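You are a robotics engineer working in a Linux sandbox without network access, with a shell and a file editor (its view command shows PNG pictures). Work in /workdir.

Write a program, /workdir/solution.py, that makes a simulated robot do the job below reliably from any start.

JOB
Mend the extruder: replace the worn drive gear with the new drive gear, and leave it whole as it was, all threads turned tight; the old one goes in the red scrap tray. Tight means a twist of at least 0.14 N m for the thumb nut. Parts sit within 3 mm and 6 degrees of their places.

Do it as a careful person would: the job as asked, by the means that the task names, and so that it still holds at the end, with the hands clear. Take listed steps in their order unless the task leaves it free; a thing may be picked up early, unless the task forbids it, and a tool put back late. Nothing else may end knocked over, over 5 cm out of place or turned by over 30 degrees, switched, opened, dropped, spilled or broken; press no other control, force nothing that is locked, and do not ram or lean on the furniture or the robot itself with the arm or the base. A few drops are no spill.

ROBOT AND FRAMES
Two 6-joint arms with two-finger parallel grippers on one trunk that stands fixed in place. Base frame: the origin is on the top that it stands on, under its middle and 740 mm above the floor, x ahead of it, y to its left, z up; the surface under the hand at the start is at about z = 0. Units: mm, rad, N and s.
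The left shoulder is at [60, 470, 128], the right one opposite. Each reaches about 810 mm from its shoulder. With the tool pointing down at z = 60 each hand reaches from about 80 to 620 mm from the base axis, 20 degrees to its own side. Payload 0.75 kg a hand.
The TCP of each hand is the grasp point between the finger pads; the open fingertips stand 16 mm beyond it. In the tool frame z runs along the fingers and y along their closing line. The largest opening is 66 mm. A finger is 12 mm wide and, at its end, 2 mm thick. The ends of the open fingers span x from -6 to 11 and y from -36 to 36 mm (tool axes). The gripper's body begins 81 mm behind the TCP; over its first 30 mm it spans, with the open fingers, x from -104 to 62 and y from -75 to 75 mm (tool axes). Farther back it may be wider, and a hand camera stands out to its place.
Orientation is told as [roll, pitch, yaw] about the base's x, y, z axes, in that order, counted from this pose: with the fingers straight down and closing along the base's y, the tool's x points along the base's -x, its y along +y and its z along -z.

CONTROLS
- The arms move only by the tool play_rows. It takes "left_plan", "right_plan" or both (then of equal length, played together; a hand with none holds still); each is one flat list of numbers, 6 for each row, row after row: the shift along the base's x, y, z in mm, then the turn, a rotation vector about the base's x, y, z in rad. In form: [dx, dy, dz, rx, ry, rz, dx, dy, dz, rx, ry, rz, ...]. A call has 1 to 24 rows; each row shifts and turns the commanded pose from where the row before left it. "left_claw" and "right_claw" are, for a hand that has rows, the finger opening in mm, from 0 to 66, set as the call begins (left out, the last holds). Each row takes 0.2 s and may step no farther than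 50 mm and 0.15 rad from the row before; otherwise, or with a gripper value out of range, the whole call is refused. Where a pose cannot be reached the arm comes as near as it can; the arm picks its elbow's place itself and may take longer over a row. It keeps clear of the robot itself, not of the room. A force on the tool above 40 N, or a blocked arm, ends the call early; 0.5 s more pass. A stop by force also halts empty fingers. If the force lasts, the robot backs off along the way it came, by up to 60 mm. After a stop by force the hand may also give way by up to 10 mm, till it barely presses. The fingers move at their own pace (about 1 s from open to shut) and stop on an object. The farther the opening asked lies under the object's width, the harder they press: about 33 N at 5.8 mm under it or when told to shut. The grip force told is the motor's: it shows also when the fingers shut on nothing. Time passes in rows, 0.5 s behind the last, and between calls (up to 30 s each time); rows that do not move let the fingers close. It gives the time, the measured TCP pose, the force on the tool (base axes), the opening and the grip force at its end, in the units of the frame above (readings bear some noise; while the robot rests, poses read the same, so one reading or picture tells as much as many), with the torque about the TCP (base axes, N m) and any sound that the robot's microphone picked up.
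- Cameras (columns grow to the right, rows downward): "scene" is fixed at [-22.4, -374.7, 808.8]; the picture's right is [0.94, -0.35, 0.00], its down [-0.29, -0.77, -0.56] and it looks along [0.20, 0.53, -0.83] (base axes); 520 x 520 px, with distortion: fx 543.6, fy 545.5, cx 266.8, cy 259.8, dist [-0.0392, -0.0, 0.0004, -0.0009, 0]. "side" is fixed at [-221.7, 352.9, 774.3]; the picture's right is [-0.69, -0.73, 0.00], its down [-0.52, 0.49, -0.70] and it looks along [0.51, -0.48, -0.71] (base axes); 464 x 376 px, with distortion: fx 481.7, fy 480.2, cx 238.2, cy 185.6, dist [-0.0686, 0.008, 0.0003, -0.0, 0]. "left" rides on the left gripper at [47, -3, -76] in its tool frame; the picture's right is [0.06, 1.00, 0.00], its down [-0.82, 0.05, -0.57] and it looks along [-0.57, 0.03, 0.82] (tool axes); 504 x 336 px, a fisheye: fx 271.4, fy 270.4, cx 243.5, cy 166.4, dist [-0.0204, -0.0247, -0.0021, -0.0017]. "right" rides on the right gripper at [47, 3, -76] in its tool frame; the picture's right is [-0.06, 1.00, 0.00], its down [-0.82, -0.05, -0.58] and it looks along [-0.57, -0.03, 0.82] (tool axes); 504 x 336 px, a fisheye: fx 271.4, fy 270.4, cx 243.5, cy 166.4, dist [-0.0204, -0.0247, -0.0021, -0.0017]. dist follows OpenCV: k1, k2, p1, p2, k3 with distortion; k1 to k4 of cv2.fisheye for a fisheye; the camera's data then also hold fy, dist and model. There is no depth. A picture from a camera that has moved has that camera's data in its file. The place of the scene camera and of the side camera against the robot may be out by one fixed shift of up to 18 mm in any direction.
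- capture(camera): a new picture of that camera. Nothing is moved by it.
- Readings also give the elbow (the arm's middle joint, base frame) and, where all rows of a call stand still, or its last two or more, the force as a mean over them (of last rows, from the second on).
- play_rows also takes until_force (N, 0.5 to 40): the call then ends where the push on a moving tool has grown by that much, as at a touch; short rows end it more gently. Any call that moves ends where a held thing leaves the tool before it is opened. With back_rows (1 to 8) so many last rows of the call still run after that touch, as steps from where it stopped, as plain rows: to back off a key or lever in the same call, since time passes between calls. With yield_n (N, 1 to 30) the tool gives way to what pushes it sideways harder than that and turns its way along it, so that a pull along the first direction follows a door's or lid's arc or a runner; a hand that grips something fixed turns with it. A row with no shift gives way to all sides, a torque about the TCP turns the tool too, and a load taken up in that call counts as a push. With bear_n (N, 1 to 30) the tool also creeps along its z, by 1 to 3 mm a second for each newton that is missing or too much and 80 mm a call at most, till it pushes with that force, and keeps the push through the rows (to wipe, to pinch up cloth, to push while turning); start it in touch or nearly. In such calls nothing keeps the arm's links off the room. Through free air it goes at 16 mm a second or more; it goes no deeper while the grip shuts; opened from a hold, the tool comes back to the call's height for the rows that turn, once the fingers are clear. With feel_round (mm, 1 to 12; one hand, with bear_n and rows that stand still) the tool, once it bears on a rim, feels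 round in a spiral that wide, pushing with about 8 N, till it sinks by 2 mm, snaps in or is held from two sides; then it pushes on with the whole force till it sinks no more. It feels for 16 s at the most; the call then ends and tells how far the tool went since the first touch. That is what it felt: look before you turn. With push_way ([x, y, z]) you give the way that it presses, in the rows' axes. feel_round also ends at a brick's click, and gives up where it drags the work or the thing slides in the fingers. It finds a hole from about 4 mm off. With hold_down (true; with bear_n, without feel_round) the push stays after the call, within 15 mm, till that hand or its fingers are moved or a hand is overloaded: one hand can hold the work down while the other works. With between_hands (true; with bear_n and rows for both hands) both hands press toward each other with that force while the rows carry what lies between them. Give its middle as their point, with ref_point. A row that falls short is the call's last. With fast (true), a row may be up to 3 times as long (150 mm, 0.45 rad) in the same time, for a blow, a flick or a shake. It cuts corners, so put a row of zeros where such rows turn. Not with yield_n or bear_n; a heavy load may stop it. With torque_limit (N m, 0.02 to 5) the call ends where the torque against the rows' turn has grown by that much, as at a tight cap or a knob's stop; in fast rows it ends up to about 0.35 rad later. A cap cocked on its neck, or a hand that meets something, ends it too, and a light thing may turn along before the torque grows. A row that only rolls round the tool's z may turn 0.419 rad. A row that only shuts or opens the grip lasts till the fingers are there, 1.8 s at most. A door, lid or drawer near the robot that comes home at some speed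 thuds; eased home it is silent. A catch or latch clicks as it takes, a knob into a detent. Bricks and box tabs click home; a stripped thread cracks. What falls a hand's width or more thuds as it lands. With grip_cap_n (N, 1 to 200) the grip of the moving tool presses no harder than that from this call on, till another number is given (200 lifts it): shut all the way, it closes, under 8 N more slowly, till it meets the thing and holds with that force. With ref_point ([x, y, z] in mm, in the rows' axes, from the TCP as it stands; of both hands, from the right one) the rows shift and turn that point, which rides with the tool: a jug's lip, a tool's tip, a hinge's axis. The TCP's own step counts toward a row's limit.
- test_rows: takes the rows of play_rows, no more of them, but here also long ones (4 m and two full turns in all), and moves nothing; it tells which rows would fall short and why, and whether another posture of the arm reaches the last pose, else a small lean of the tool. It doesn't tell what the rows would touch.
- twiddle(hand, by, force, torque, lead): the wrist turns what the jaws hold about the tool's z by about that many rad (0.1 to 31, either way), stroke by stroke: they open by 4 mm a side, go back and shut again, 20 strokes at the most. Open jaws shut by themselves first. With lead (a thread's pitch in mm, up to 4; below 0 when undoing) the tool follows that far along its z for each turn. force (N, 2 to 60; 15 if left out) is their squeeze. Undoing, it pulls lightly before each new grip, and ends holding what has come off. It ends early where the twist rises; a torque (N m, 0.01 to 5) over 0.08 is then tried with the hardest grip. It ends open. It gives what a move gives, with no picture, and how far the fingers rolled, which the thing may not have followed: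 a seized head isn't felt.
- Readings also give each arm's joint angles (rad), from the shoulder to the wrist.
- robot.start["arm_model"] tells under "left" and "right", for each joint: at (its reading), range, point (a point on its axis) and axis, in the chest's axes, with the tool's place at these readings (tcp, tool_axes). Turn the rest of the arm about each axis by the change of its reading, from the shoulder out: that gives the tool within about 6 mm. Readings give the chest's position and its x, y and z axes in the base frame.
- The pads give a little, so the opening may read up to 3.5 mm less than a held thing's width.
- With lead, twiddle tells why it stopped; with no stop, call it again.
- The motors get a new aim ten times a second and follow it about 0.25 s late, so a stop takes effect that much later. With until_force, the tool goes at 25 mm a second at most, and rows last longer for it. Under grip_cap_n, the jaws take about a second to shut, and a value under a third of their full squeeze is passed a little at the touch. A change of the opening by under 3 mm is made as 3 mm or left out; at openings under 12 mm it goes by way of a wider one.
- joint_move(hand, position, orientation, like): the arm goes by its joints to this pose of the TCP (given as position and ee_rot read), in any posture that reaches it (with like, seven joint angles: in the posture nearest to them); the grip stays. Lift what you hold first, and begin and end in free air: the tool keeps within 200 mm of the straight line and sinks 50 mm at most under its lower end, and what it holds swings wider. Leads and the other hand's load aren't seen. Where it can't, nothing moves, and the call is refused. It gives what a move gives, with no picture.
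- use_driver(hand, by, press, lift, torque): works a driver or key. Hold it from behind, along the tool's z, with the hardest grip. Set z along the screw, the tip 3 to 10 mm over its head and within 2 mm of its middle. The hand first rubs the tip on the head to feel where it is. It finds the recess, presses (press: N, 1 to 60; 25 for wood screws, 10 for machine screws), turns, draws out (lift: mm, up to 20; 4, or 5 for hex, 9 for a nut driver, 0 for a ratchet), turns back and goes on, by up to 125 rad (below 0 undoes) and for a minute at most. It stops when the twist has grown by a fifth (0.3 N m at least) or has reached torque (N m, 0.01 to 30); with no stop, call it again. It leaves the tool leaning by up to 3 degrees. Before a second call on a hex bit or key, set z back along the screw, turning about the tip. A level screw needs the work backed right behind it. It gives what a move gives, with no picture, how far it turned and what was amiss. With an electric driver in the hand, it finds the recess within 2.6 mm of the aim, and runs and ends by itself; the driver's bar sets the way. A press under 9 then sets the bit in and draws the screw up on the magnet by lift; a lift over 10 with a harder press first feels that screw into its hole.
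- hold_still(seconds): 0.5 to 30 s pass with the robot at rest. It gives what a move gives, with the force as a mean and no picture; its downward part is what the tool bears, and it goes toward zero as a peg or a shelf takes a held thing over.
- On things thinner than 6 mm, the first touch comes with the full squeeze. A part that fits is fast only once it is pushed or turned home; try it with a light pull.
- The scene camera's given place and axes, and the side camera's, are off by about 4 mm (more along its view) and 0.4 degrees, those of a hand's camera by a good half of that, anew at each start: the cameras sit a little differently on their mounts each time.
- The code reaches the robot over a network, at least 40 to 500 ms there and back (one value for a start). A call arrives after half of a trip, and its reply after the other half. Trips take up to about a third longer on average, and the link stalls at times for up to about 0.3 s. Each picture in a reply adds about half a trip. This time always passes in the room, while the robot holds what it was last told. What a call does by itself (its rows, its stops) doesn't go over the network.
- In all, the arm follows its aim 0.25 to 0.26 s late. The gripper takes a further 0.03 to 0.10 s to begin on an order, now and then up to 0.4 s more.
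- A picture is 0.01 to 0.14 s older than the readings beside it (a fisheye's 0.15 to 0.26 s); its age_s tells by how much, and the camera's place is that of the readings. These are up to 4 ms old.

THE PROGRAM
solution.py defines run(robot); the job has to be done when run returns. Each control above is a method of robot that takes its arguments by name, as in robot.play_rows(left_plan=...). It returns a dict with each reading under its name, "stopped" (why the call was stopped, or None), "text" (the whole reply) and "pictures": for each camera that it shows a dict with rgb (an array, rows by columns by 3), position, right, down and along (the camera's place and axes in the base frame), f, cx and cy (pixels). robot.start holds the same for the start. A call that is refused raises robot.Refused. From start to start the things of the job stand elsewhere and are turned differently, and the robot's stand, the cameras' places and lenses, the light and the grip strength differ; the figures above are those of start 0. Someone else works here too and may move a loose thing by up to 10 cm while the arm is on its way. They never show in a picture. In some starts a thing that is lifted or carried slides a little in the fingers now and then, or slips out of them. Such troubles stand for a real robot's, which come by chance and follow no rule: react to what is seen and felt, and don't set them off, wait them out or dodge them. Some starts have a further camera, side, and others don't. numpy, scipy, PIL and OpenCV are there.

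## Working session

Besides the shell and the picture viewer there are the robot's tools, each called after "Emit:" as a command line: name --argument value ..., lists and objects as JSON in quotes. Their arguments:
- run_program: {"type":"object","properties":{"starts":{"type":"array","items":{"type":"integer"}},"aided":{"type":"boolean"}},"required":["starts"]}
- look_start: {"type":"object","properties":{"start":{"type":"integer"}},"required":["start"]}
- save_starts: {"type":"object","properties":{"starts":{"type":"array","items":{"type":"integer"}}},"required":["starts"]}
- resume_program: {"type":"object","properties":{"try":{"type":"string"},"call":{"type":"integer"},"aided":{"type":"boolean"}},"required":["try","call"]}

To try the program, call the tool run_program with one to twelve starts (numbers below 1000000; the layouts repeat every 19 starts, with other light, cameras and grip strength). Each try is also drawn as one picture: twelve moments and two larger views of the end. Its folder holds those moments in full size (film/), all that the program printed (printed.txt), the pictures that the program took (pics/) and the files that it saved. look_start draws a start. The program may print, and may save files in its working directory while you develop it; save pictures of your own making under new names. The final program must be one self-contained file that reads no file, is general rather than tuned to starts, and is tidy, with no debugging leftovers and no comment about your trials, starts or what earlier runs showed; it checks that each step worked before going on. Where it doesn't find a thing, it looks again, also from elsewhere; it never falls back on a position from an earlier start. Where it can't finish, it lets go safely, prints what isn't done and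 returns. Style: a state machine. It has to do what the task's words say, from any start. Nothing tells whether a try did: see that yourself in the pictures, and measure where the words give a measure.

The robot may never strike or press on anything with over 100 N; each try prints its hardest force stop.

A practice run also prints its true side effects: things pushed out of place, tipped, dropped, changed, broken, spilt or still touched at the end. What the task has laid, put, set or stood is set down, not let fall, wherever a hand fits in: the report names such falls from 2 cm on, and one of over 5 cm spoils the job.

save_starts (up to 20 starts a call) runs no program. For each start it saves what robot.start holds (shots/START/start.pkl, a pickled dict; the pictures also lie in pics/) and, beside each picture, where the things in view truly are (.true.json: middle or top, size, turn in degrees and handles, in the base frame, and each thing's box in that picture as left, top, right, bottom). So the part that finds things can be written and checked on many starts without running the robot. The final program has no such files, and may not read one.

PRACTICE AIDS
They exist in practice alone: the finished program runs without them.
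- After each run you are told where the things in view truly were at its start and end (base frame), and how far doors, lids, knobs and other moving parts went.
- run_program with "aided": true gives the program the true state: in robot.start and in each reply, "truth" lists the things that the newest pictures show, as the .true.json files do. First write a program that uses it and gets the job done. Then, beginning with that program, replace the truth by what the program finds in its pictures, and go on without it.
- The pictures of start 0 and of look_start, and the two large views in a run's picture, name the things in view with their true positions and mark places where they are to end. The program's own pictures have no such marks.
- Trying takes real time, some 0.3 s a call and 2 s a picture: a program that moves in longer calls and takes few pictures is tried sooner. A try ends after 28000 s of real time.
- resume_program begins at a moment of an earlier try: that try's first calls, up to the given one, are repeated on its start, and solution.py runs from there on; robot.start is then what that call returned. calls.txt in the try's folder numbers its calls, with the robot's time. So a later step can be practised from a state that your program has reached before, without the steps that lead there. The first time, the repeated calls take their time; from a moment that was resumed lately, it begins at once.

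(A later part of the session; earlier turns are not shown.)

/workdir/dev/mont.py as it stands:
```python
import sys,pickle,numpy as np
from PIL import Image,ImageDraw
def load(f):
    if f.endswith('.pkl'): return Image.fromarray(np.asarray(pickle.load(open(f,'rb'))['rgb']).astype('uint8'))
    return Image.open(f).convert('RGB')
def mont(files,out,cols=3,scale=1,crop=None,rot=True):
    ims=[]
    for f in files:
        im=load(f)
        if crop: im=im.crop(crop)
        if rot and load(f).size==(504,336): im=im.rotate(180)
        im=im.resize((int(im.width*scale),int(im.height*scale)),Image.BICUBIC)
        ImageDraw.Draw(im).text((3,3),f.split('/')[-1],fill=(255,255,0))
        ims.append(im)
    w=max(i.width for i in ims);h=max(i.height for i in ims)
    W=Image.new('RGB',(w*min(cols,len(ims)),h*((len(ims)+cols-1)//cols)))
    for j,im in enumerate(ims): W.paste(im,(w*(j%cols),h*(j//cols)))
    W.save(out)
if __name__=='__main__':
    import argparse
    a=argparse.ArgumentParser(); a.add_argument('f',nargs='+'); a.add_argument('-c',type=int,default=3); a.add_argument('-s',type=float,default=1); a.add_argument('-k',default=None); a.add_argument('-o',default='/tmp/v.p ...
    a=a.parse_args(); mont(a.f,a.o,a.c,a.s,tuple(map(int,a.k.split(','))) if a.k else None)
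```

View /tmp/v.png

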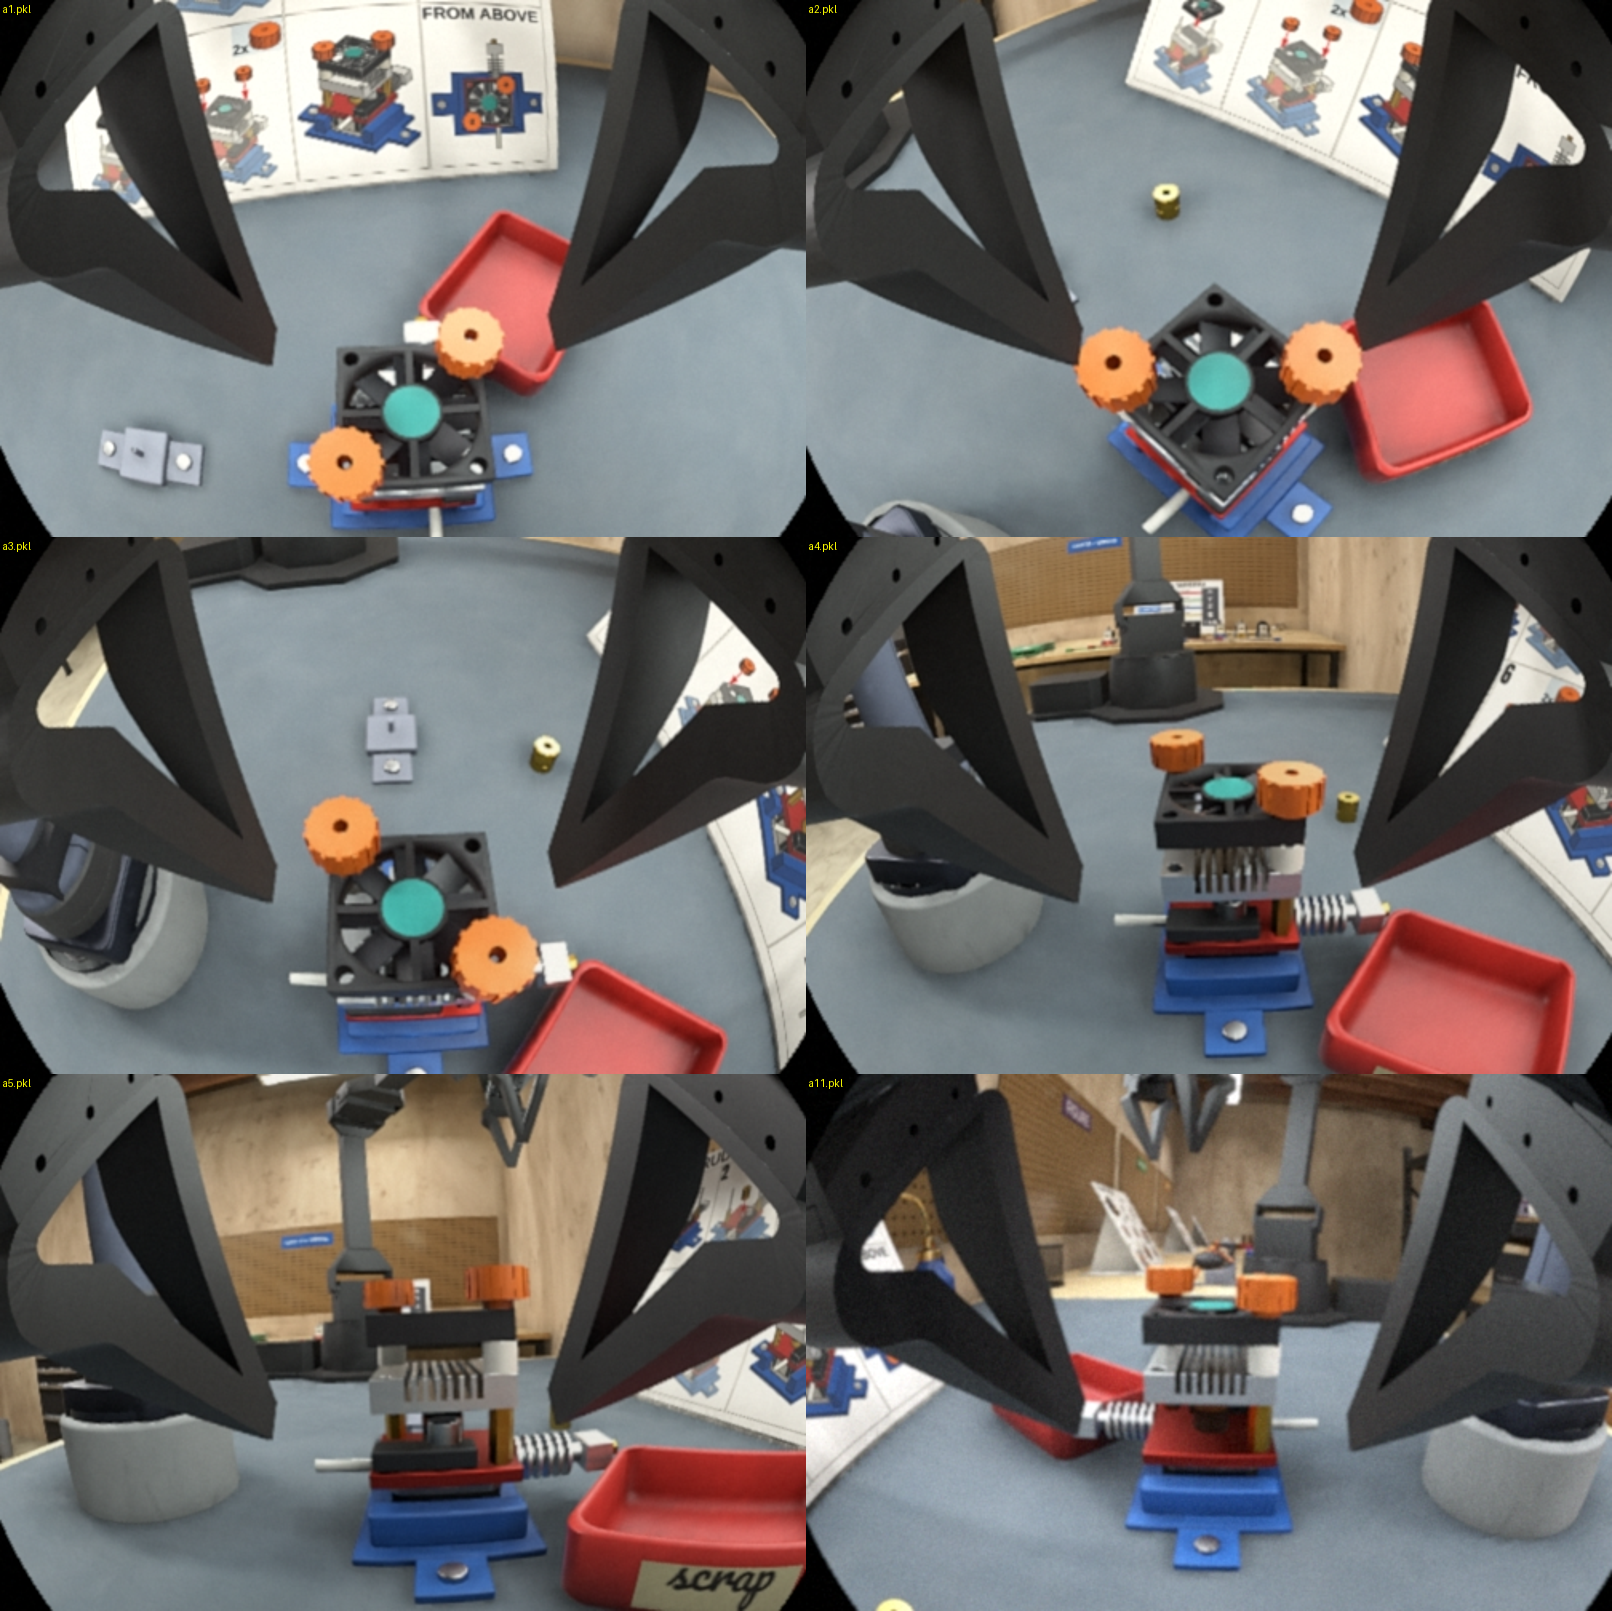

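```bash
cd /workdir/runs/002_start0; python3 ../../dev/mont.py a7.pkl a8.pkl a9.pkl a10.pkl -c 2 -s 4 -k 150,30,350,200; python3 ../../dev/mont.py a12.pkl a13.pkl a14.pkl -c 2 -s 2.6 -k 90,0,410,336 -o /tmp/w.png
```

```text
(no output)
```

View /tmp/v.png

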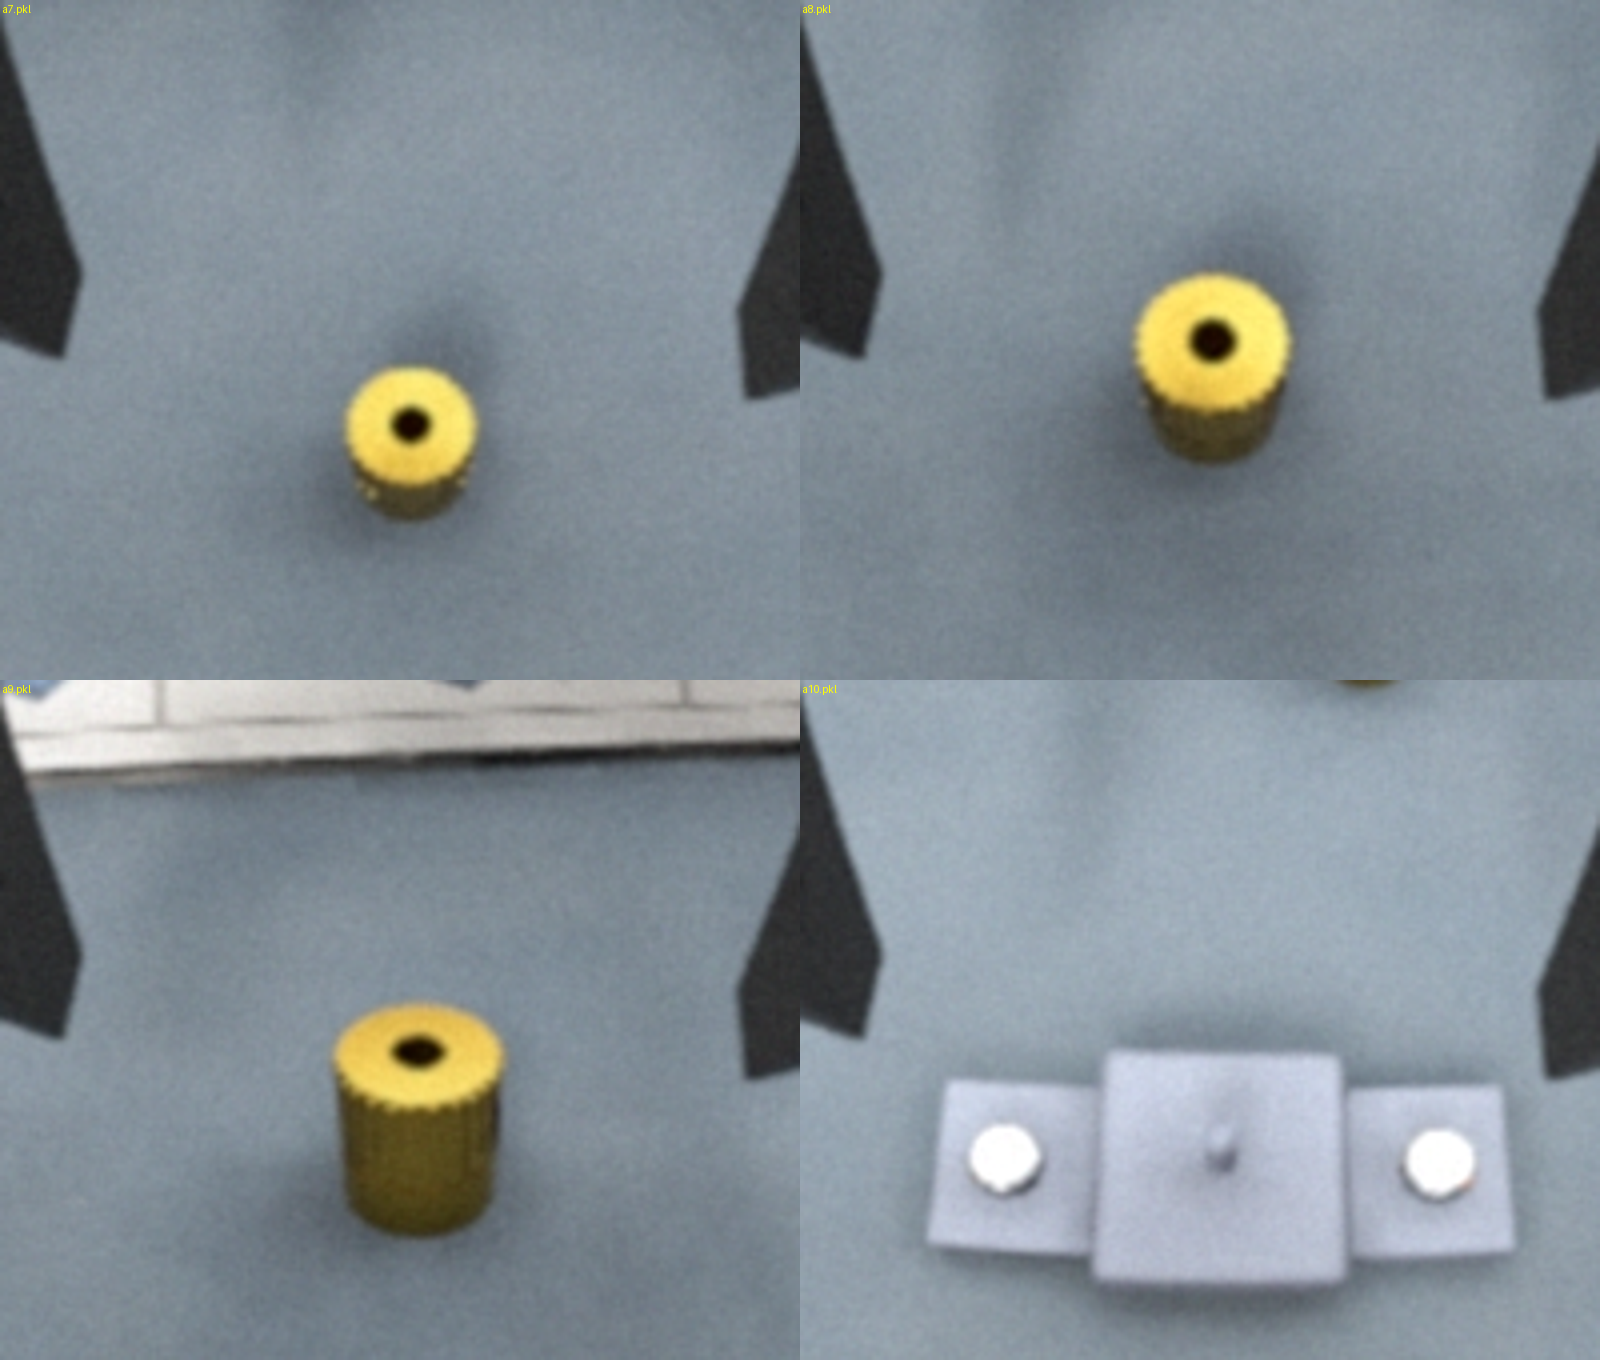

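View /tmp/w.png

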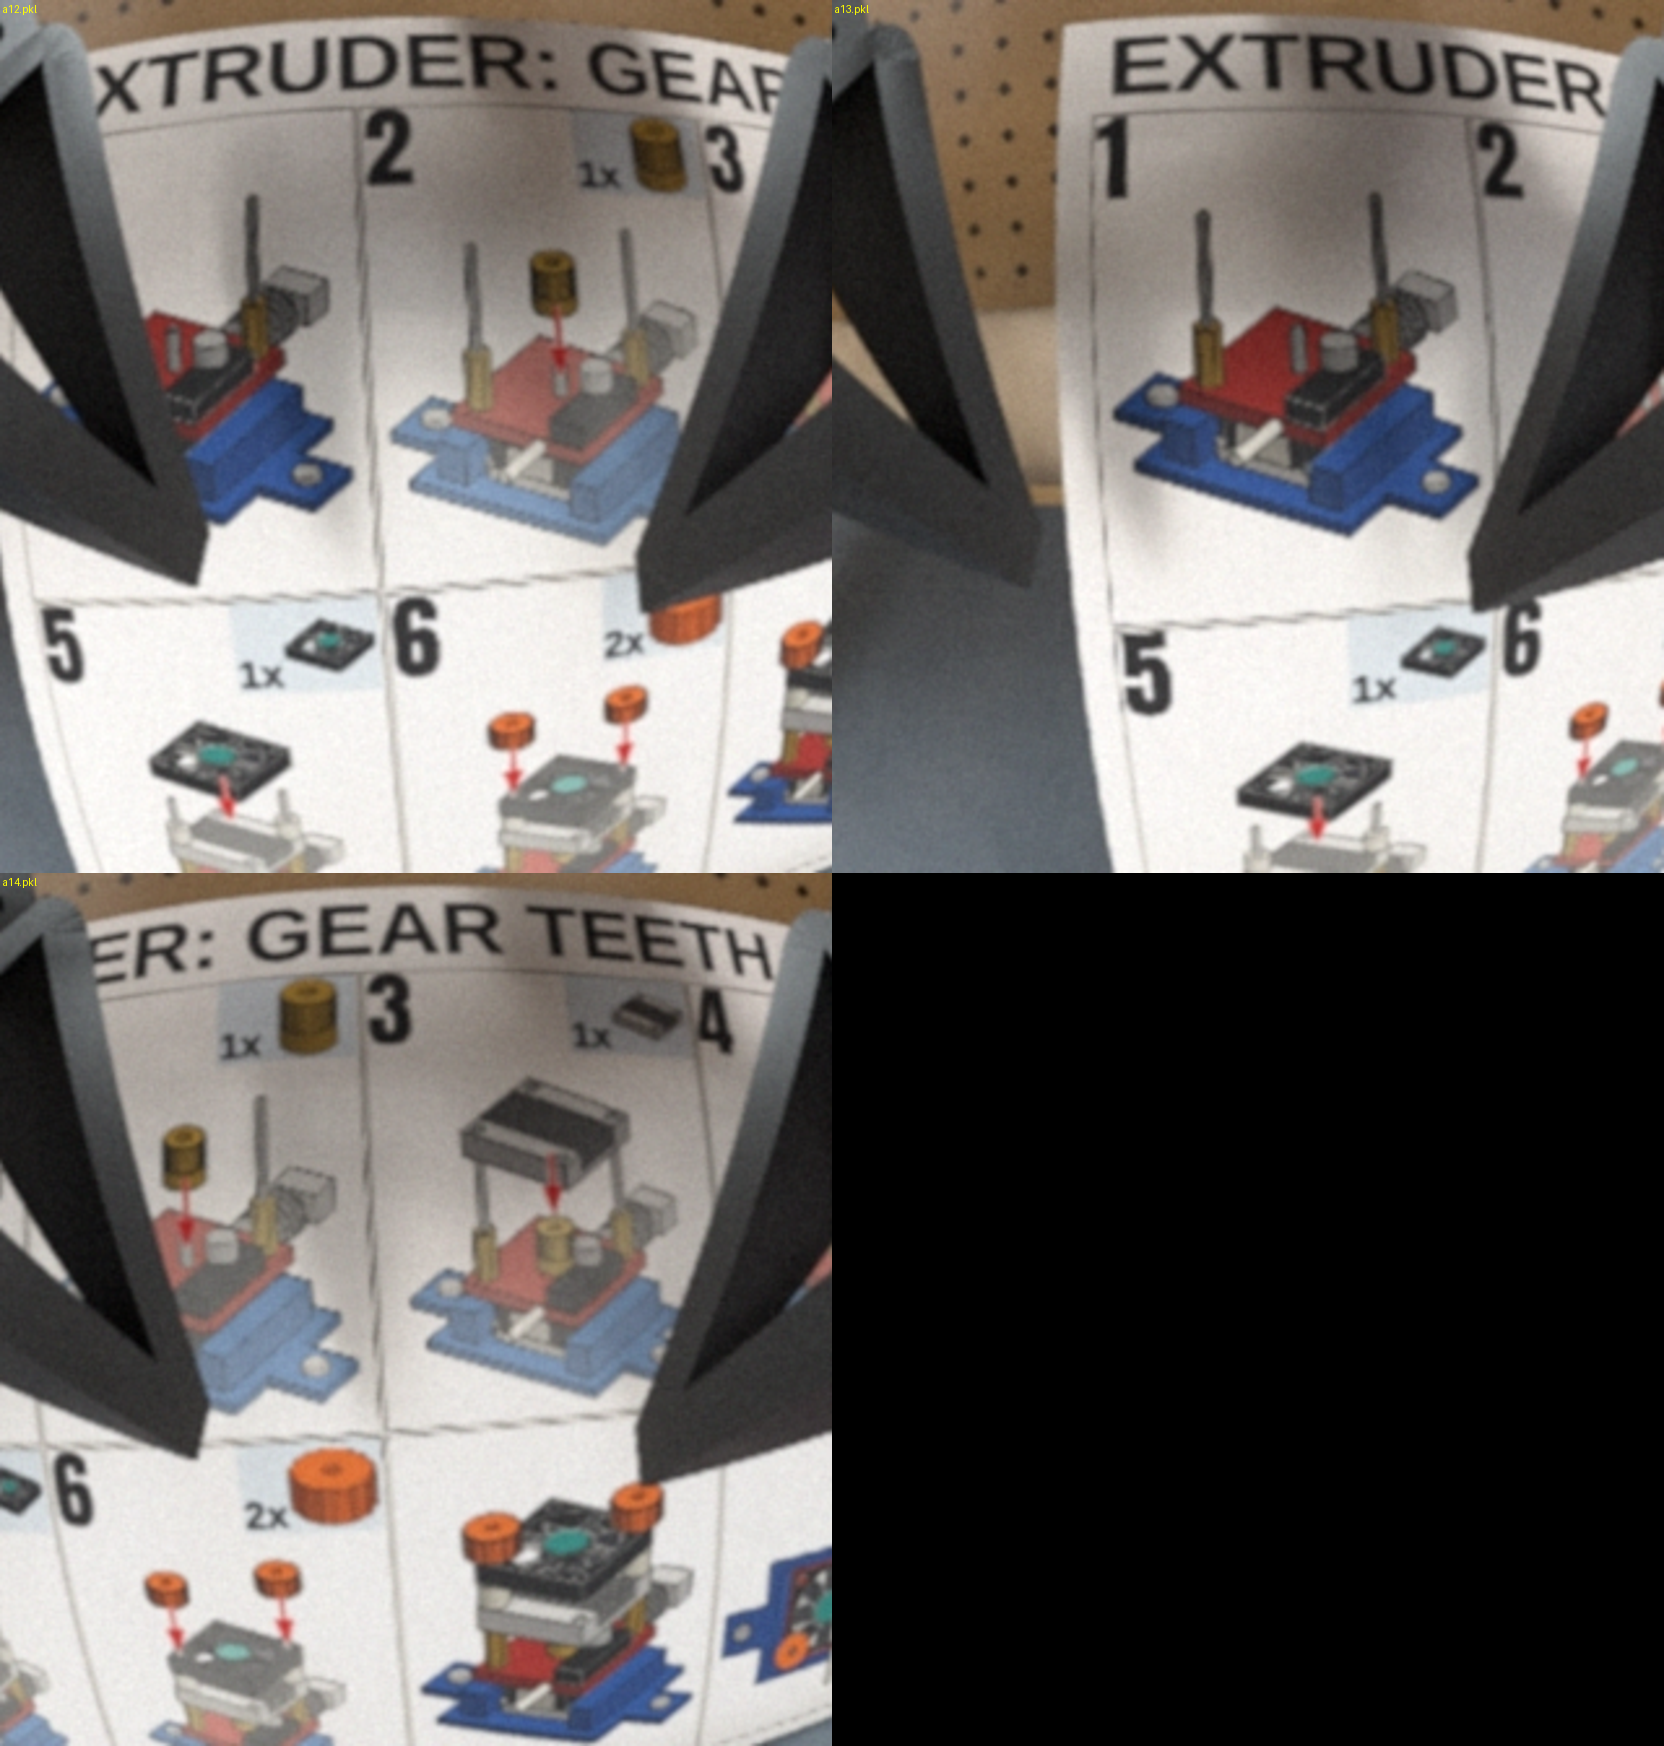

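Emit:
save_starts --starts '[19,20,21,22,23,24,25,26,27,28,29,30,31,32,33,34,35,36,37,48]'

```text
shots/19: start.pkl, pics/000_scene.true.json, pics/000_right.true.json, pics/000_left.true.json, pics/000_side.true.json
shots/20: start.pkl, pics/000_scene.true.json, pics/000_right.true.json, pics/000_left.true.json, pics/000_side.true.json
shots/21: start.pkl, pics/000_scene.true.json, pics/000_right.true.json, pics/000_left.true.json, pics/000_side.true.json
shots/22: start.pkl, pics/000_scene.true.json, pics/000_right.true.json, pics/000_left.true.json, pics/000_side.true.json
shots/23: start.pkl, pics/000_scene.true.json, pics/000_right.true.json, pics/000_left.true.json, pics/000_side.true.json
shots/24: start.pkl, pics/000_scene.true.json, pics/000_right.true.json, pics/000_left.true.json, pics/000_side.true.json
shots/25: start.pkl, pics/000_scene.true.json, pics/000_right.true.json, pics/000_left.true.json, pics/000_side.true.json
shots/26: start.pkl, pics/000_scene.true.json, pics/000_right.true.json, pics/000_left.true.json, pics/000_side.true.json
shots/27: start.pkl, pics/000_scene.true.json, pics/000_right.true.json, pics/000_left.true.json, pics/000_side.true.json
shots/28: start.pkl, pics/000_scene.true.json, pics/000_right.true.json, pics/000_left.true.json, pics/000_side.true.json
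shots/29: start.pkl, pics/000_scene.true.json, pics/000_right.true.json, pics/000_left.true.json, pics/000_side.true.json
shots/30: start.pkl, pics/000_scene.true.json, pics/000_right.true.json, pics/000_left.true.json, pics/000_side.true.json
shots/31: start.pkl, pics/000_scene.true.json, pics/000_right.true.json, pics/000_left.true.json, pics/000_side.true.json
shots/32: start.pkl, pics/000_scene.true.json, pics/000_right.true.json, pics/000_left.true.json, pics/000_side.true.json
shots/33: start.pkl, pics/000_scene.true.json, pics/000_right.true.json, pics/000_left.true.json, pics/000_side.true.json
shots/34: start.pkl, pics/000_scene.true.json, pics/000_right.true.json, pics/000_left.true.json, pics/000_side.true.json
shots/35: start.pkl, pics/000_scene.true.json, pics/000_right.true.json, pics/000_left.true.json, pics/000_side.true.json
shots/36: start.pkl, pics/000_scene.true.json, pics/000_right.true.json, pics/000_left.true.json, pics/000_side.true.json
shots/37: start.pkl, pics/000_scene.true.json, pics/000_right.true.json, pics/000_left.true.json, pics/000_side.true.json
shots/48: start.pkl, pics/000_scene.true.json, pics/000_right.true.json, pics/000_left.true.json, pics/000_side.true.json
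```

```bash
cd /workdir; python3 -c "
import json,pickle
for i in list(range(0,38))+[48]:
    d=json.load(open(f'shots/{i}/pics/000_scene.true.json'))
    s=pickle.load(open(f'shots/{i}/start.pkl','rb'))
    T={t['name']:t for t in d['things']}
    g=T.get('new drive gear',{})
    P=s['pictures']
    print(i,i%19,g.get('centre'),g.get('tilt'),T['cooling fan']['centre'],T['red scrap tray']['top'],P['scene']['position'],P['scene']['rgb'].shape,P['left']['f'],P['left']['cx'],P['left']['cy'],P['left']['rgb'].shape,P['left']['dist'],P['right']['f'])
"; python3 - <<'EOF'
import pickle,numpy as np
from scipy.spatial.transform import Rotation as Rot
R0=np.diag([-1.,1.,-1.])
for i in [0,1,2,3,19,20,21]:
    s=pickle.load(open(f'/workdir/shots/{i}/start.pkl','rb'))
    for h in ('left','right'):
        R=Rot.from_euler('xyz',s[h+'_ee_rot']).as_matrix()@R0; p=np.array(s[h+'_position'])
        c=s['pictures'][h]
        print(i,h,np.round(R.T@(c['position']-p),1),np.round(R.T@c['right'],3),np.round(R.T@c['along'],3))
EOF
```

```text
0 0 [245.0, 106.0, 9.0] 0 [155.0, -20.0, 80.0] [246.0, -87.0, 4.0] [ -22.4 -374.7  808.8] (520, 520, 3) 271.4 243.5 166.4 (336, 504, 3) [-0.0204 -0.0247 -0.0021 -0.0017] 271.4
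1 1 [339.0, 45.0, 9.0] 0 [255.0, 30.0, 80.0] [134.0, -49.0, 4.0] [-536.5  666.1  834.2] (520, 520, 3) 271.4 243.5 166.4 (336, 504, 3) [-0.0204 -0.0247 -0.0021 -0.0017] 271.4
2 2 [98.0, -105.0, 9.0] 0 [255.0, -20.0, 80.0] [368.0, -98.0, 4.0] [-131.  -577.1  792.7] (520, 520, 3) 271.4 243.5 166.4 (336, 504, 3) [-0.0204 -0.0247 -0.0021 -0.0017] 271.4
3 3 [304.0, 50.0, 9.0] 0 [155.0, 80.0, 80.0] [161.0, -61.0, 4.0] [-160.1 -531.1  908.8] (520, 520, 3) 271.4 243.5 166.4 (336, 504, 3) [-0.0204 -0.0247 -0.0021 -0.0017] 271.4
4 4 [307.0, 186.0, 9.0] 0 [205.0, 80.0, 80.0] [236.0, -62.0, 4.0] [ -8.2 836.1 499.2] (520, 520, 3) 271.4 243.5 166.4 (336, 504, 3) [-0.0204 -0.0247 -0.0021 -0.0017] 271.4
5 5 [279.0, 162.0, 9.0] 0 [205.0, 30.0, 80.0] [284.0, -148.0, 4.0] [-302.4  473.4  655.9] (520, 520, 3) 271.4 243.5 166.4 (336, 504, 3) [-0.0204 -0.0247 -0.0021 -0.0017] 271.4
6 6 [103.0, 137.0, 9.0] 0 [205.0, 30.0, 80.0] [185.0, -152.0, 4.0] [-358.8 -467.7  645.9] (520, 520, 3) 271.4 243.5 166.4 (336, 504, 3) [-0.0204 -0.0247 -0.0021 -0.0017] 271.4
7 7 [92.0, 84.0, 9.0] 0 [255.0, 80.0, 80.0] [158.0, -23.0, 4.0] [  -8.   884.4 1092.4] (520, 520, 3) 271.4 243.5 166.4 (336, 504, 3) [-0.0204 -0.0247 -0.0021 -0.0017] 271.4
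8 8 [86.0, 7.0, 9.0] 0 [155.0, 30.0, 80.0] [199.0, -203.0, 4.0] [-293.1  584.7  612.5] (520, 520, 3) 271.4 243.5 166.4 (336, 504, 3) [-0.0204 -0.0247 -0.0021 -0.0017] 271.4
9 9 [323.0, -27.0, 9.0] 0 [255.0, -70.0, 80.0] [136.0, -236.0, 4.0] [  63.2 -762.9  456.7] (520, 520, 3) 271.4 243.5 166.4 (336, 504, 3) [-0.0204 -0.0247 -0.0021 -0.0017] 271.4
10 10 [230.0, 148.0, 7.0] 90 [255.0, 80.0, 80.0] [161.0, -100.0, 4.0] [ -24.5 -496.5  718.8] (520, 520, 3) 271.4 243.5 166.4 (336, 504, 3) [-0.0204 -0.0247 -0.0021 -0.0017] 271.4
11 11 [170.0, 69.0, 9.0] 0 [255.0, -20.0, 80.0] [360.0, 13.0, 4.0] [-99.6 366.5 821.2] (520, 520, 3) 271.4 243.5 166.4 (336, 504, 3) [-0.0204 -0.0247 -0.0021 -0.0017] 271.4
12 12 [122.0, -79.0, 9.0] 0 [205.0, -20.0, 80.0] [100.0, -168.0, 4.0] [-290.5 -470.6  803.9] (520, 520, 3) 271.4 243.5 166.4 (336, 504, 3) [-0.0204 -0.0247 -0.0021 -0.0017] 271.4
13 13 [199.0, -121.0, 9.0] 0 [155.0, -20.0, 80.0] [135.0, -243.0, 4.0] [-510.8 -743.1  910.6] (520, 520, 3) 271.4 243.5 166.4 (336, 504, 3) [-0.0204 -0.0247 -0.0021 -0.0017] 271.4
14 14 [124.0, 147.0, 9.0] 0 [255.0, 80.0, 80.0] [316.0, -153.0, 4.0] [-393.  -424.2  630.5] (520, 520, 3) 271.4 243.5 166.4 (336, 504, 3) [-0.0204 -0.0247 -0.0021 -0.0017] 271.4
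15 15 [344.0, 153.0, 9.0] 0 [255.0, 30.0, 80.0] [342.0, -106.0, 4.0] [-153.4 -747.9  885.8] (520, 520, 3) 271.4 243.5 166.4 (336, 504, 3) [-0.0204 -0.0247 -0.0021 -0.0017] 271.4
16 16 [325.0, 180.0, 9.0] 0 [255.0, -20.0, 80.0] [235.0, -164.0, 4.0] [-207.6  490.   554.8] (520, 520, 3) 271.4 243.5 166.4 (336, 504, 3) [-0.0204 -0.0247 -0.0021 -0.0017] 271.4
17 17 [152.0, 47.0, 9.0] 0 [255.0, 80.0, 80.0] [213.0, -47.0, 4.0] [-248.9 -468.1  596.1] (520, 520, 3) 271.4 243.5 166.4 (336, 504, 3) [-0.0204 -0.0247 -0.0021 -0.0017] 271.4
18 18 [230.0, 28.0, 9.0] 0 [155.0, 80.0, 80.0] [141.0, -121.0, 4.0] [-174.8 -521.7  610. ] (520, 520, 3) 271.4 243.5 166.4 (336, 504, 3) [-0.0204 -0.0247 -0.0021 -0.0017] 271.4
19 0 [245.0, 106.0, 9.0] 0 [155.0, -20.0, 80.0] [246.0, -87.0, 4.0] [-192.9 -498.3  632.4] (520, 520, 3) 271.4 243.5 166.4 (336, 504, 3) [-0.0204 -0.0247 -0.0021 -0.0017] 271.4
20 1 [339.0, 45.0, 9.0] 0 [255.0, 30.0, 80.0] [134.0, -49.0, 4.0] [-332.6  613.7 1042.4] (520, 520, 3) 271.4 243.5 166.4 (336, 504, 3) [-0.0204 -0.0247 -0.0021 -0.0017] 271.4
21 2 [98.0, -105.0, 9.0] 0 [255.0, -20.0, 80.0] [368.0, -98.0, 4.0] [-50.4  22.8 993.3] (520, 520, 3) 271.4 243.5 166.4 (336, 504, 3) [-0.0204 -0.0247 -0.0021 -0.0017] 271.4
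22 3 [304.0, 50.0, 9.0] 0 [155.0, 80.0, 80.0] [161.0, -61.0, 4.0] [ -74.  -247.9 1077.7] (520, 520, 3) 271.4 243.5 166.4 (336, 504, 3) [-0.0204 -0.0247 -0.0021 -0.0017] 271.4
23 4 [307.0, 186.0, 9.0] 0 [205.0, 80.0, 80.0] [236.0, -62.0, 4.0] [-226.3  601.3  610.5] (520, 520, 3) 271.4 243.5 166.4 (336, 504, 3) [-0.0204 -0.0247 -0.0021 -0.0017] 271.4
24 5 [279.0, 162.0, 9.0] 0 [205.0, 30.0, 80.0] [284.0, -147.0, 4.0] [-249.4  453.8  720.7] (520, 520, 3) 271.4 243.5 166.4 (336, 504, 3) [-0.0204 -0.0247 -0.0021 -0.0017] 271.4
25 6 [103.0, 137.0, 9.0] 0 [205.0, 30.0, 80.0] [185.0, -152.0, 4.0] [-397.7 -588.1 1051.5] (520, 520, 3) 271.4 243.5 166.4 (336, 504, 3) [-0.0204 -0.0247 -0.0021 -0.0017] 271.4
26 7 [92.0, 84.0, 9.0] 0 [255.0, 80.0, 80.0] [158.0, -23.0, 4.0] [  -8.6  879.5 1095.2] (520, 520, 3) 271.4 243.5 166.4 (336, 504, 3) [-0.0204 -0.0247 -0.0021 -0.0017] 271.4
27 8 [86.0, 7.0, 9.0] 0 [155.0, 30.0, 80.0] [199.0, -203.0, 4.0] [-298.5 -526.2  688.5] (520, 520, 3) 271.4 243.5 166.4 (336, 504, 3) [-0.0204 -0.0247 -0.0021 -0.0017] 271.4
28 9 [323.0, -27.0, 9.0] 0 [255.0, -70.0, 80.0] [136.0, -236.0, 4.0] [-150.4 -528.4  889.8] (520, 520, 3) 271.4 243.5 166.4 (336, 504, 3) [-0.0204 -0.0247 -0.0021 -0.0017] 271.4
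29 10 [230.0, 148.0, 7.0] 90 [255.0, 80.0, 80.0] [161.0, -100.0, 4.0] [-145.6 -492.4 1137.8] (520, 520, 3) 271.4 243.5 166.4 (336, 504, 3) [-0.0204 -0.0247 -0.0021 -0.0017] 271.4
30 11 [170.0, 69.0, 9.0] 0 [255.0, -20.0, 80.0] [360.0, 13.0, 4.0] [-144.3 -637.9 1053.2] (520, 520, 3) 271.4 243.5 166.4 (336, 504, 3) [-0.0204 -0.0247 -0.0021 -0.0017] 271.4
31 12 [122.0, -79.0, 9.0] 0 [205.0, -20.0, 80.0] [100.0, -168.0, 4.0] [-405.9 -268.8  762.6] (520, 520, 3) 271.4 243.5 166.4 (336, 504, 3) [-0.0204 -0.0247 -0.0021 -0.0017] 271.4
32 13 [199.0, -121.0, 9.0] 0 [155.0, -20.0, 80.0] [135.0, -243.0, 4.0] [-302.7 -634.   671.9] (520, 520, 3) 271.4 243.5 166.4 (336, 504, 3) [-0.0204 -0.0247 -0.0021 -0.0017] 271.4
33 14 [124.0, 147.0, 9.0] 0 [255.0, 80.0, 80.0] [316.0, -153.0, 4.0] [-204.2 -413.2  796.8] (520, 520, 3) 271.4 243.5 166.4 (336, 504, 3) [-0.0204 -0.0247 -0.0021 -0.0017] 271.4
34 15 [344.0, 153.0, 9.0] 0 [255.0, 30.0, 80.0] [342.0, -106.0, 4.0] [-148.1  397.5  716.7] (520, 520, 3) 271.4 243.5 166.4 (336, 504, 3) [-0.0204 -0.0247 -0.0021 -0.0017] 271.4
35 16 [325.0, 180.0, 9.0] 0 [255.0, -20.0, 80.0] [235.0, -164.0, 4.0] [-213.   441.8  609.8] (520, 520, 3) 271.4 243.5 166.4 (336, 504, 3) [-0.0204 -0.0247 -0.0021 -0.0017] 271.4
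36 17 [152.0, 47.0, 9.0] 0 [255.0, 80.0, 80.0] [213.0, -47.0, 4.0] [-298.2 -560.9 1030.3] (520, 520, 3) 271.4 243.5 166.4 (336, 504, 3) [-0.0204 -0.0247 -0.0021 -0.0017] 271.4
37 18 [230.0, 28.0, 9.0] 0 [155.0, 80.0, 80.0] [141.0, -121.0, 4.0] [-300.  -360.2  704.8] (520, 520, 3) 271.4 243.5 166.4 (336, 504, 3) [-0.0204 -0.0247 -0.0021 -0.0017] 271.4
48 10 [230.0, 148.0, 7.0] 90 [255.0, 80.0, 80.0] [161.0, -100.0, 4.0] [-572.1  645.9  807. ] (520, 520, 3) 271.4 243.5 166.4 (336, 504, 3) [-0.0204 -0.0247 -0.0021 -0.0017] 271.4
0 left [ 47.4  -2.3 -76.6] [ 0.062  0.998 -0.001] [-0.574  0.036  0.818]
0 right [ 47.1   3.3 -75.9] [-0.058  0.998 -0.   ] [-0.575 -0.033  0.817]
1 left [ 47.5  -3.1 -76.7] [ 0.06   0.998 -0.   ] [-0.574  0.035  0.818]
1 right [ 47.8   2.1 -75.9] [-0.06   0.998 -0.001] [-0.574 -0.034  0.818]
2 left [ 46.9  -2.1 -76.4] [ 0.06   0.998 -0.   ] [-0.575  0.035  0.817]
2 right [ 47.    3.3 -76.4] [-0.059  0.998 -0.001] [-0.574 -0.033  0.818]
3 left [ 47.2  -3.2 -76.9] [ 0.06   0.998 -0.001] [-0.573  0.035  0.819]
3 right [ 47.7   2.1 -76.2] [-0.06   0.998 -0.   ] [-0.573 -0.035  0.819]
19 left [ 46.6  -3.3 -76.8] [0.058 0.998 0.   ] [-0.574  0.033  0.818]
19 right [ 46.6   2.2 -76.3] [-0.061  0.998  0.   ] [-0.573 -0.035  0.819]
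20 left [ 46.7  -2.3 -76.6] [ 0.06   0.998 -0.001] [-0.575  0.035  0.818]
20 right [ 46.9   3.6 -76.2] [-0.058  0.998 -0.001] [-0.576 -0.033  0.817]
21 left [ 47.8  -2.7 -76.5] [ 0.059  0.998 -0.   ] [-0.575  0.034  0.818]
21 right [ 48.1   2.8 -76.3] [-0.061  0.998 -0.001] [-0.576 -0.034  0.817]
```

```bash
cd /workdir; cat > dev/cam.py <<'EOF'
import numpy as np, pickle, cv2
from scipy.spatial.transform import Rotation as Rot
R0=np.diag([-1.,1.,-1.])
def rot_of(e): return Rot.from_euler('xyz',e).as_matrix()@R0
def T_of(R,p):
    T=np.eye(4); T[:3,:3]=R; T[:3,3]=p; return T
def camT(p):
    R=np.c_[p['right'],p['down'],p['along']]; u,_,v=np.linalg.svd(R); return T_of(u@v,p['position'])
def proj(p,X):
    X=np.atleast_2d(X); k=p['dist']
    if p['model']=='fisheye':
        r=np.hypot(X[:,0],X[:,1])+1e-12; th=np.arctan2(r,X[:,2]); t2=th*th
        d=th*(1+t2*(k[0]+t2*(k[1]+t2*(k[2]+t2*k[3]))))/r
        return np.c_[p['f']*X[:,0]*d+p['cx'],p['fy']*X[:,1]*d+p['cy']]
    x=X[:,0]/X[:,2];y=X[:,1]/X[:,2];r2=x*x+y*y;s=1+r2*(k[0]+r2*(k[1]+r2*k[4]))
    return np.c_[p['f']*(x*s+2*k[2]*x*y+k[3]*(r2+2*x*x))+p['cx'],p['fy']*(y*s+k[2]*(r2+2*y*y)+2*k[3]*x*y)+p['cy']]
def rays(p,uv):
    uv=np.atleast_2d(np.array(uv,float)); K=np.array([[p['f'],0,p['cx']],[0,p['fy'],p['cy']],[0,0,1]])
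    if p['model']=='fisheye': n=cv2.fisheye.undistortPoints(uv[:,None],K,np.array(p['dist'],float))[:,0]
    else: n=cv2.undistortPoints(uv[:,None],K,np.array(p['dist'],float))[:,0]
    r=np.c_[n,np.ones(len(n))]; return r/np.linalg.norm(r,axis=1)[:,None]
def ap(T,X): return np.asarray(X)@T[:3,:3].T+T[:3,3]
def inv(T): return T_of(T[:3,:3].T,-T[:3,:3].T@T[:3,3])
def ld(f): return pickle.load(open(f,'rb'))
def zoom(p,box,s,marks=(),grid=10):
    """enlarged crop with pixel grid ticks (unrotated)"""
    x0,y0,x1,y1=box
    im=cv2.resize(np.ascontiguousarray(p['rgb'][y0:y1,x0:x1]),None,fx=s,fy=s,interpolation=cv2.INTER_CUBIC)
    for x in range((x0+grid-1)//grid*grid,x1,grid):
        X=int((x-x0+.5)*s); cv2.line(im,(X,0),(X,6),(255,255,0),1); 
        if x%(2*grid)==0: cv2.putText(im,str(x),(X-12,18),0,.4,(255,255,0),1)
    for y in range((y0+grid-1)//grid*grid,y1,grid):
        Y=int((y-y0+.5)*s); cv2.line(im,(0,Y),(6,Y),(255,255,0),1)
        if y%(2*grid)==0: cv2.putText(im,str(y),(8,Y+4),0,.4,(255,255,0),1)
    for m in marks:
        for u,v in m[0]:
            if np.isfinite(u+v): cv2.circle(im,(int((u-x0+.5)*s*16-8),int((v-y0+.5)*s*16-8)),int(16*m[2]) if len(m)>2 else 32,m[1],-1,cv2.LINE_AA,4)
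    return im
def save(f,ims,cols=2):
    if not isinstance(ims,list): ims=[ims]
    h=max(i.shape[0] for i in ims);w=max(i.shape[1] for i in ims); cols=min(cols,len(ims))
    W=np.zeros((h*((len(ims)+cols-1)//cols),w*cols,3),np.uint8)
    for j,i in enumerate(ims): W[h*(j//cols):h*(j//cols)+i.shape[0],w*(j%cols):w*(j%cols)+i.shape[1]]=i
    cv2.imwrite(f,W[...,::-1])
EOF
cat > /tmp/t.py <<'EOF'
import sys; sys.path.insert(0,'/workdir/dev')
from cam import *
P=np.array([[175,-40,100],[135,0,100],[155,-20,86],[175,0,86],[135,-40,86],[245,106,18]],float)
ims=[]
for n in ['a1','a2','a3','a4','a5','a11']:
    p=ld(f'/workdir/runs/002_start0/{n}.pkl'); T=camT(p)
    ims.append(zoom(p,(130,0,370,230),2.6,[(proj(p,ap(inv(T),P)),(0,255,0))]))
save('/tmp/v.png',ims,3)
print(p['rep']['truth'])
EOF
python3 /tmp/t.py
```

```text
[{'name': 'new drive gear', 'centre': [245.0, 106.0, 9.0], 'size': [16.0, 16.0, 18.0], 'yaw': -60.0, 'tilt': 0, 'foot_top_z': [0.0, 18.0]}, {'name': 'heat sink', 'centre': [155.0, -20.0, 58.0], 'size': [50.0, 50.0, 12.0], 'yaw': -90.0, 'tilt': 0, 'foot_top_z': [52.0, 64.0]}, {'name': 'spacer', 'centre': [175.0, -40.0, 69.0], 'size': [12.0, 12.0, 11.0], 'yaw': -90.0, 'tilt': 0, 'foot_top_z': [64.0, 75.0]}, {'name': 'spacer', 'centre': [135.0, 0.0, 69.0], 'size': [12.0, 12.0, 11.0], 'yaw': -90.0, 'tilt': 0, 'foot_top_z': [64.0, 75.0]}, {'name': 'cooling fan', 'centre': [155.0, -20.0, 80.0], 'size': [50.0, 50.0, 11.0], 'yaw': -90.0, 'tilt': 0, 'foot_top_z': [75.0, 86.0]}, {'name': 'thumb nut', 'centre': [175.0, -40.0, 93.0], 'size': [22.0, 22.0, 14.0], 'yaw': -90.0, 'tilt': 0, 'foot_top_z': [86.0, 100.0]}, {'name': 'thumb nut', 'centre': [135.0, 0.0, 93.0], 'size': [22.0, 22.0, 14.0], 'yaw': -90.0, 'tilt': 0, 'foot_top_z': [86.0, 100.0]}, {'name': 'worn drive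 gear', 'centre': [155.0, -20.0, 40.0], 'size': [16.0, 16.0, 18.0], 'yaw': -90.0, 'tilt': 0, 'foot_top_z': [31.0, 49.0]}, {'name': 'red scrap tray', 'top': [246.0, -87.0, 4.0], 'size': [88.0, 68.0], 'yaw': -38.0}, {'name': 'scrap tray', 'centre': [246.0, -87.0, 14.0], 'size': [100.0, 80.0, 28.0], 'yaw': -38.0, 'tilt': 0, 'foot_top_z': [0.0, 28.0]}, {'name': 'extruder leaflet', 'centre': [452.0, 64.0, 133.0], 'size': [420.0, 193.0, 265.0], 'yaw': -84.0, 'tilt': 0, 'foot_top_z': [0.0, 265.0]}, {'name': 'oil can', 'centre': [550.0, -320.0, 93.0], 'size': [186.0, 78.0, 186.0], 'yaw': -70.0, 'tilt': 0, 'foot_top_z': [0.0, 186.0], 'handles': [[581.0, -406.0, 60.0]]}]
```

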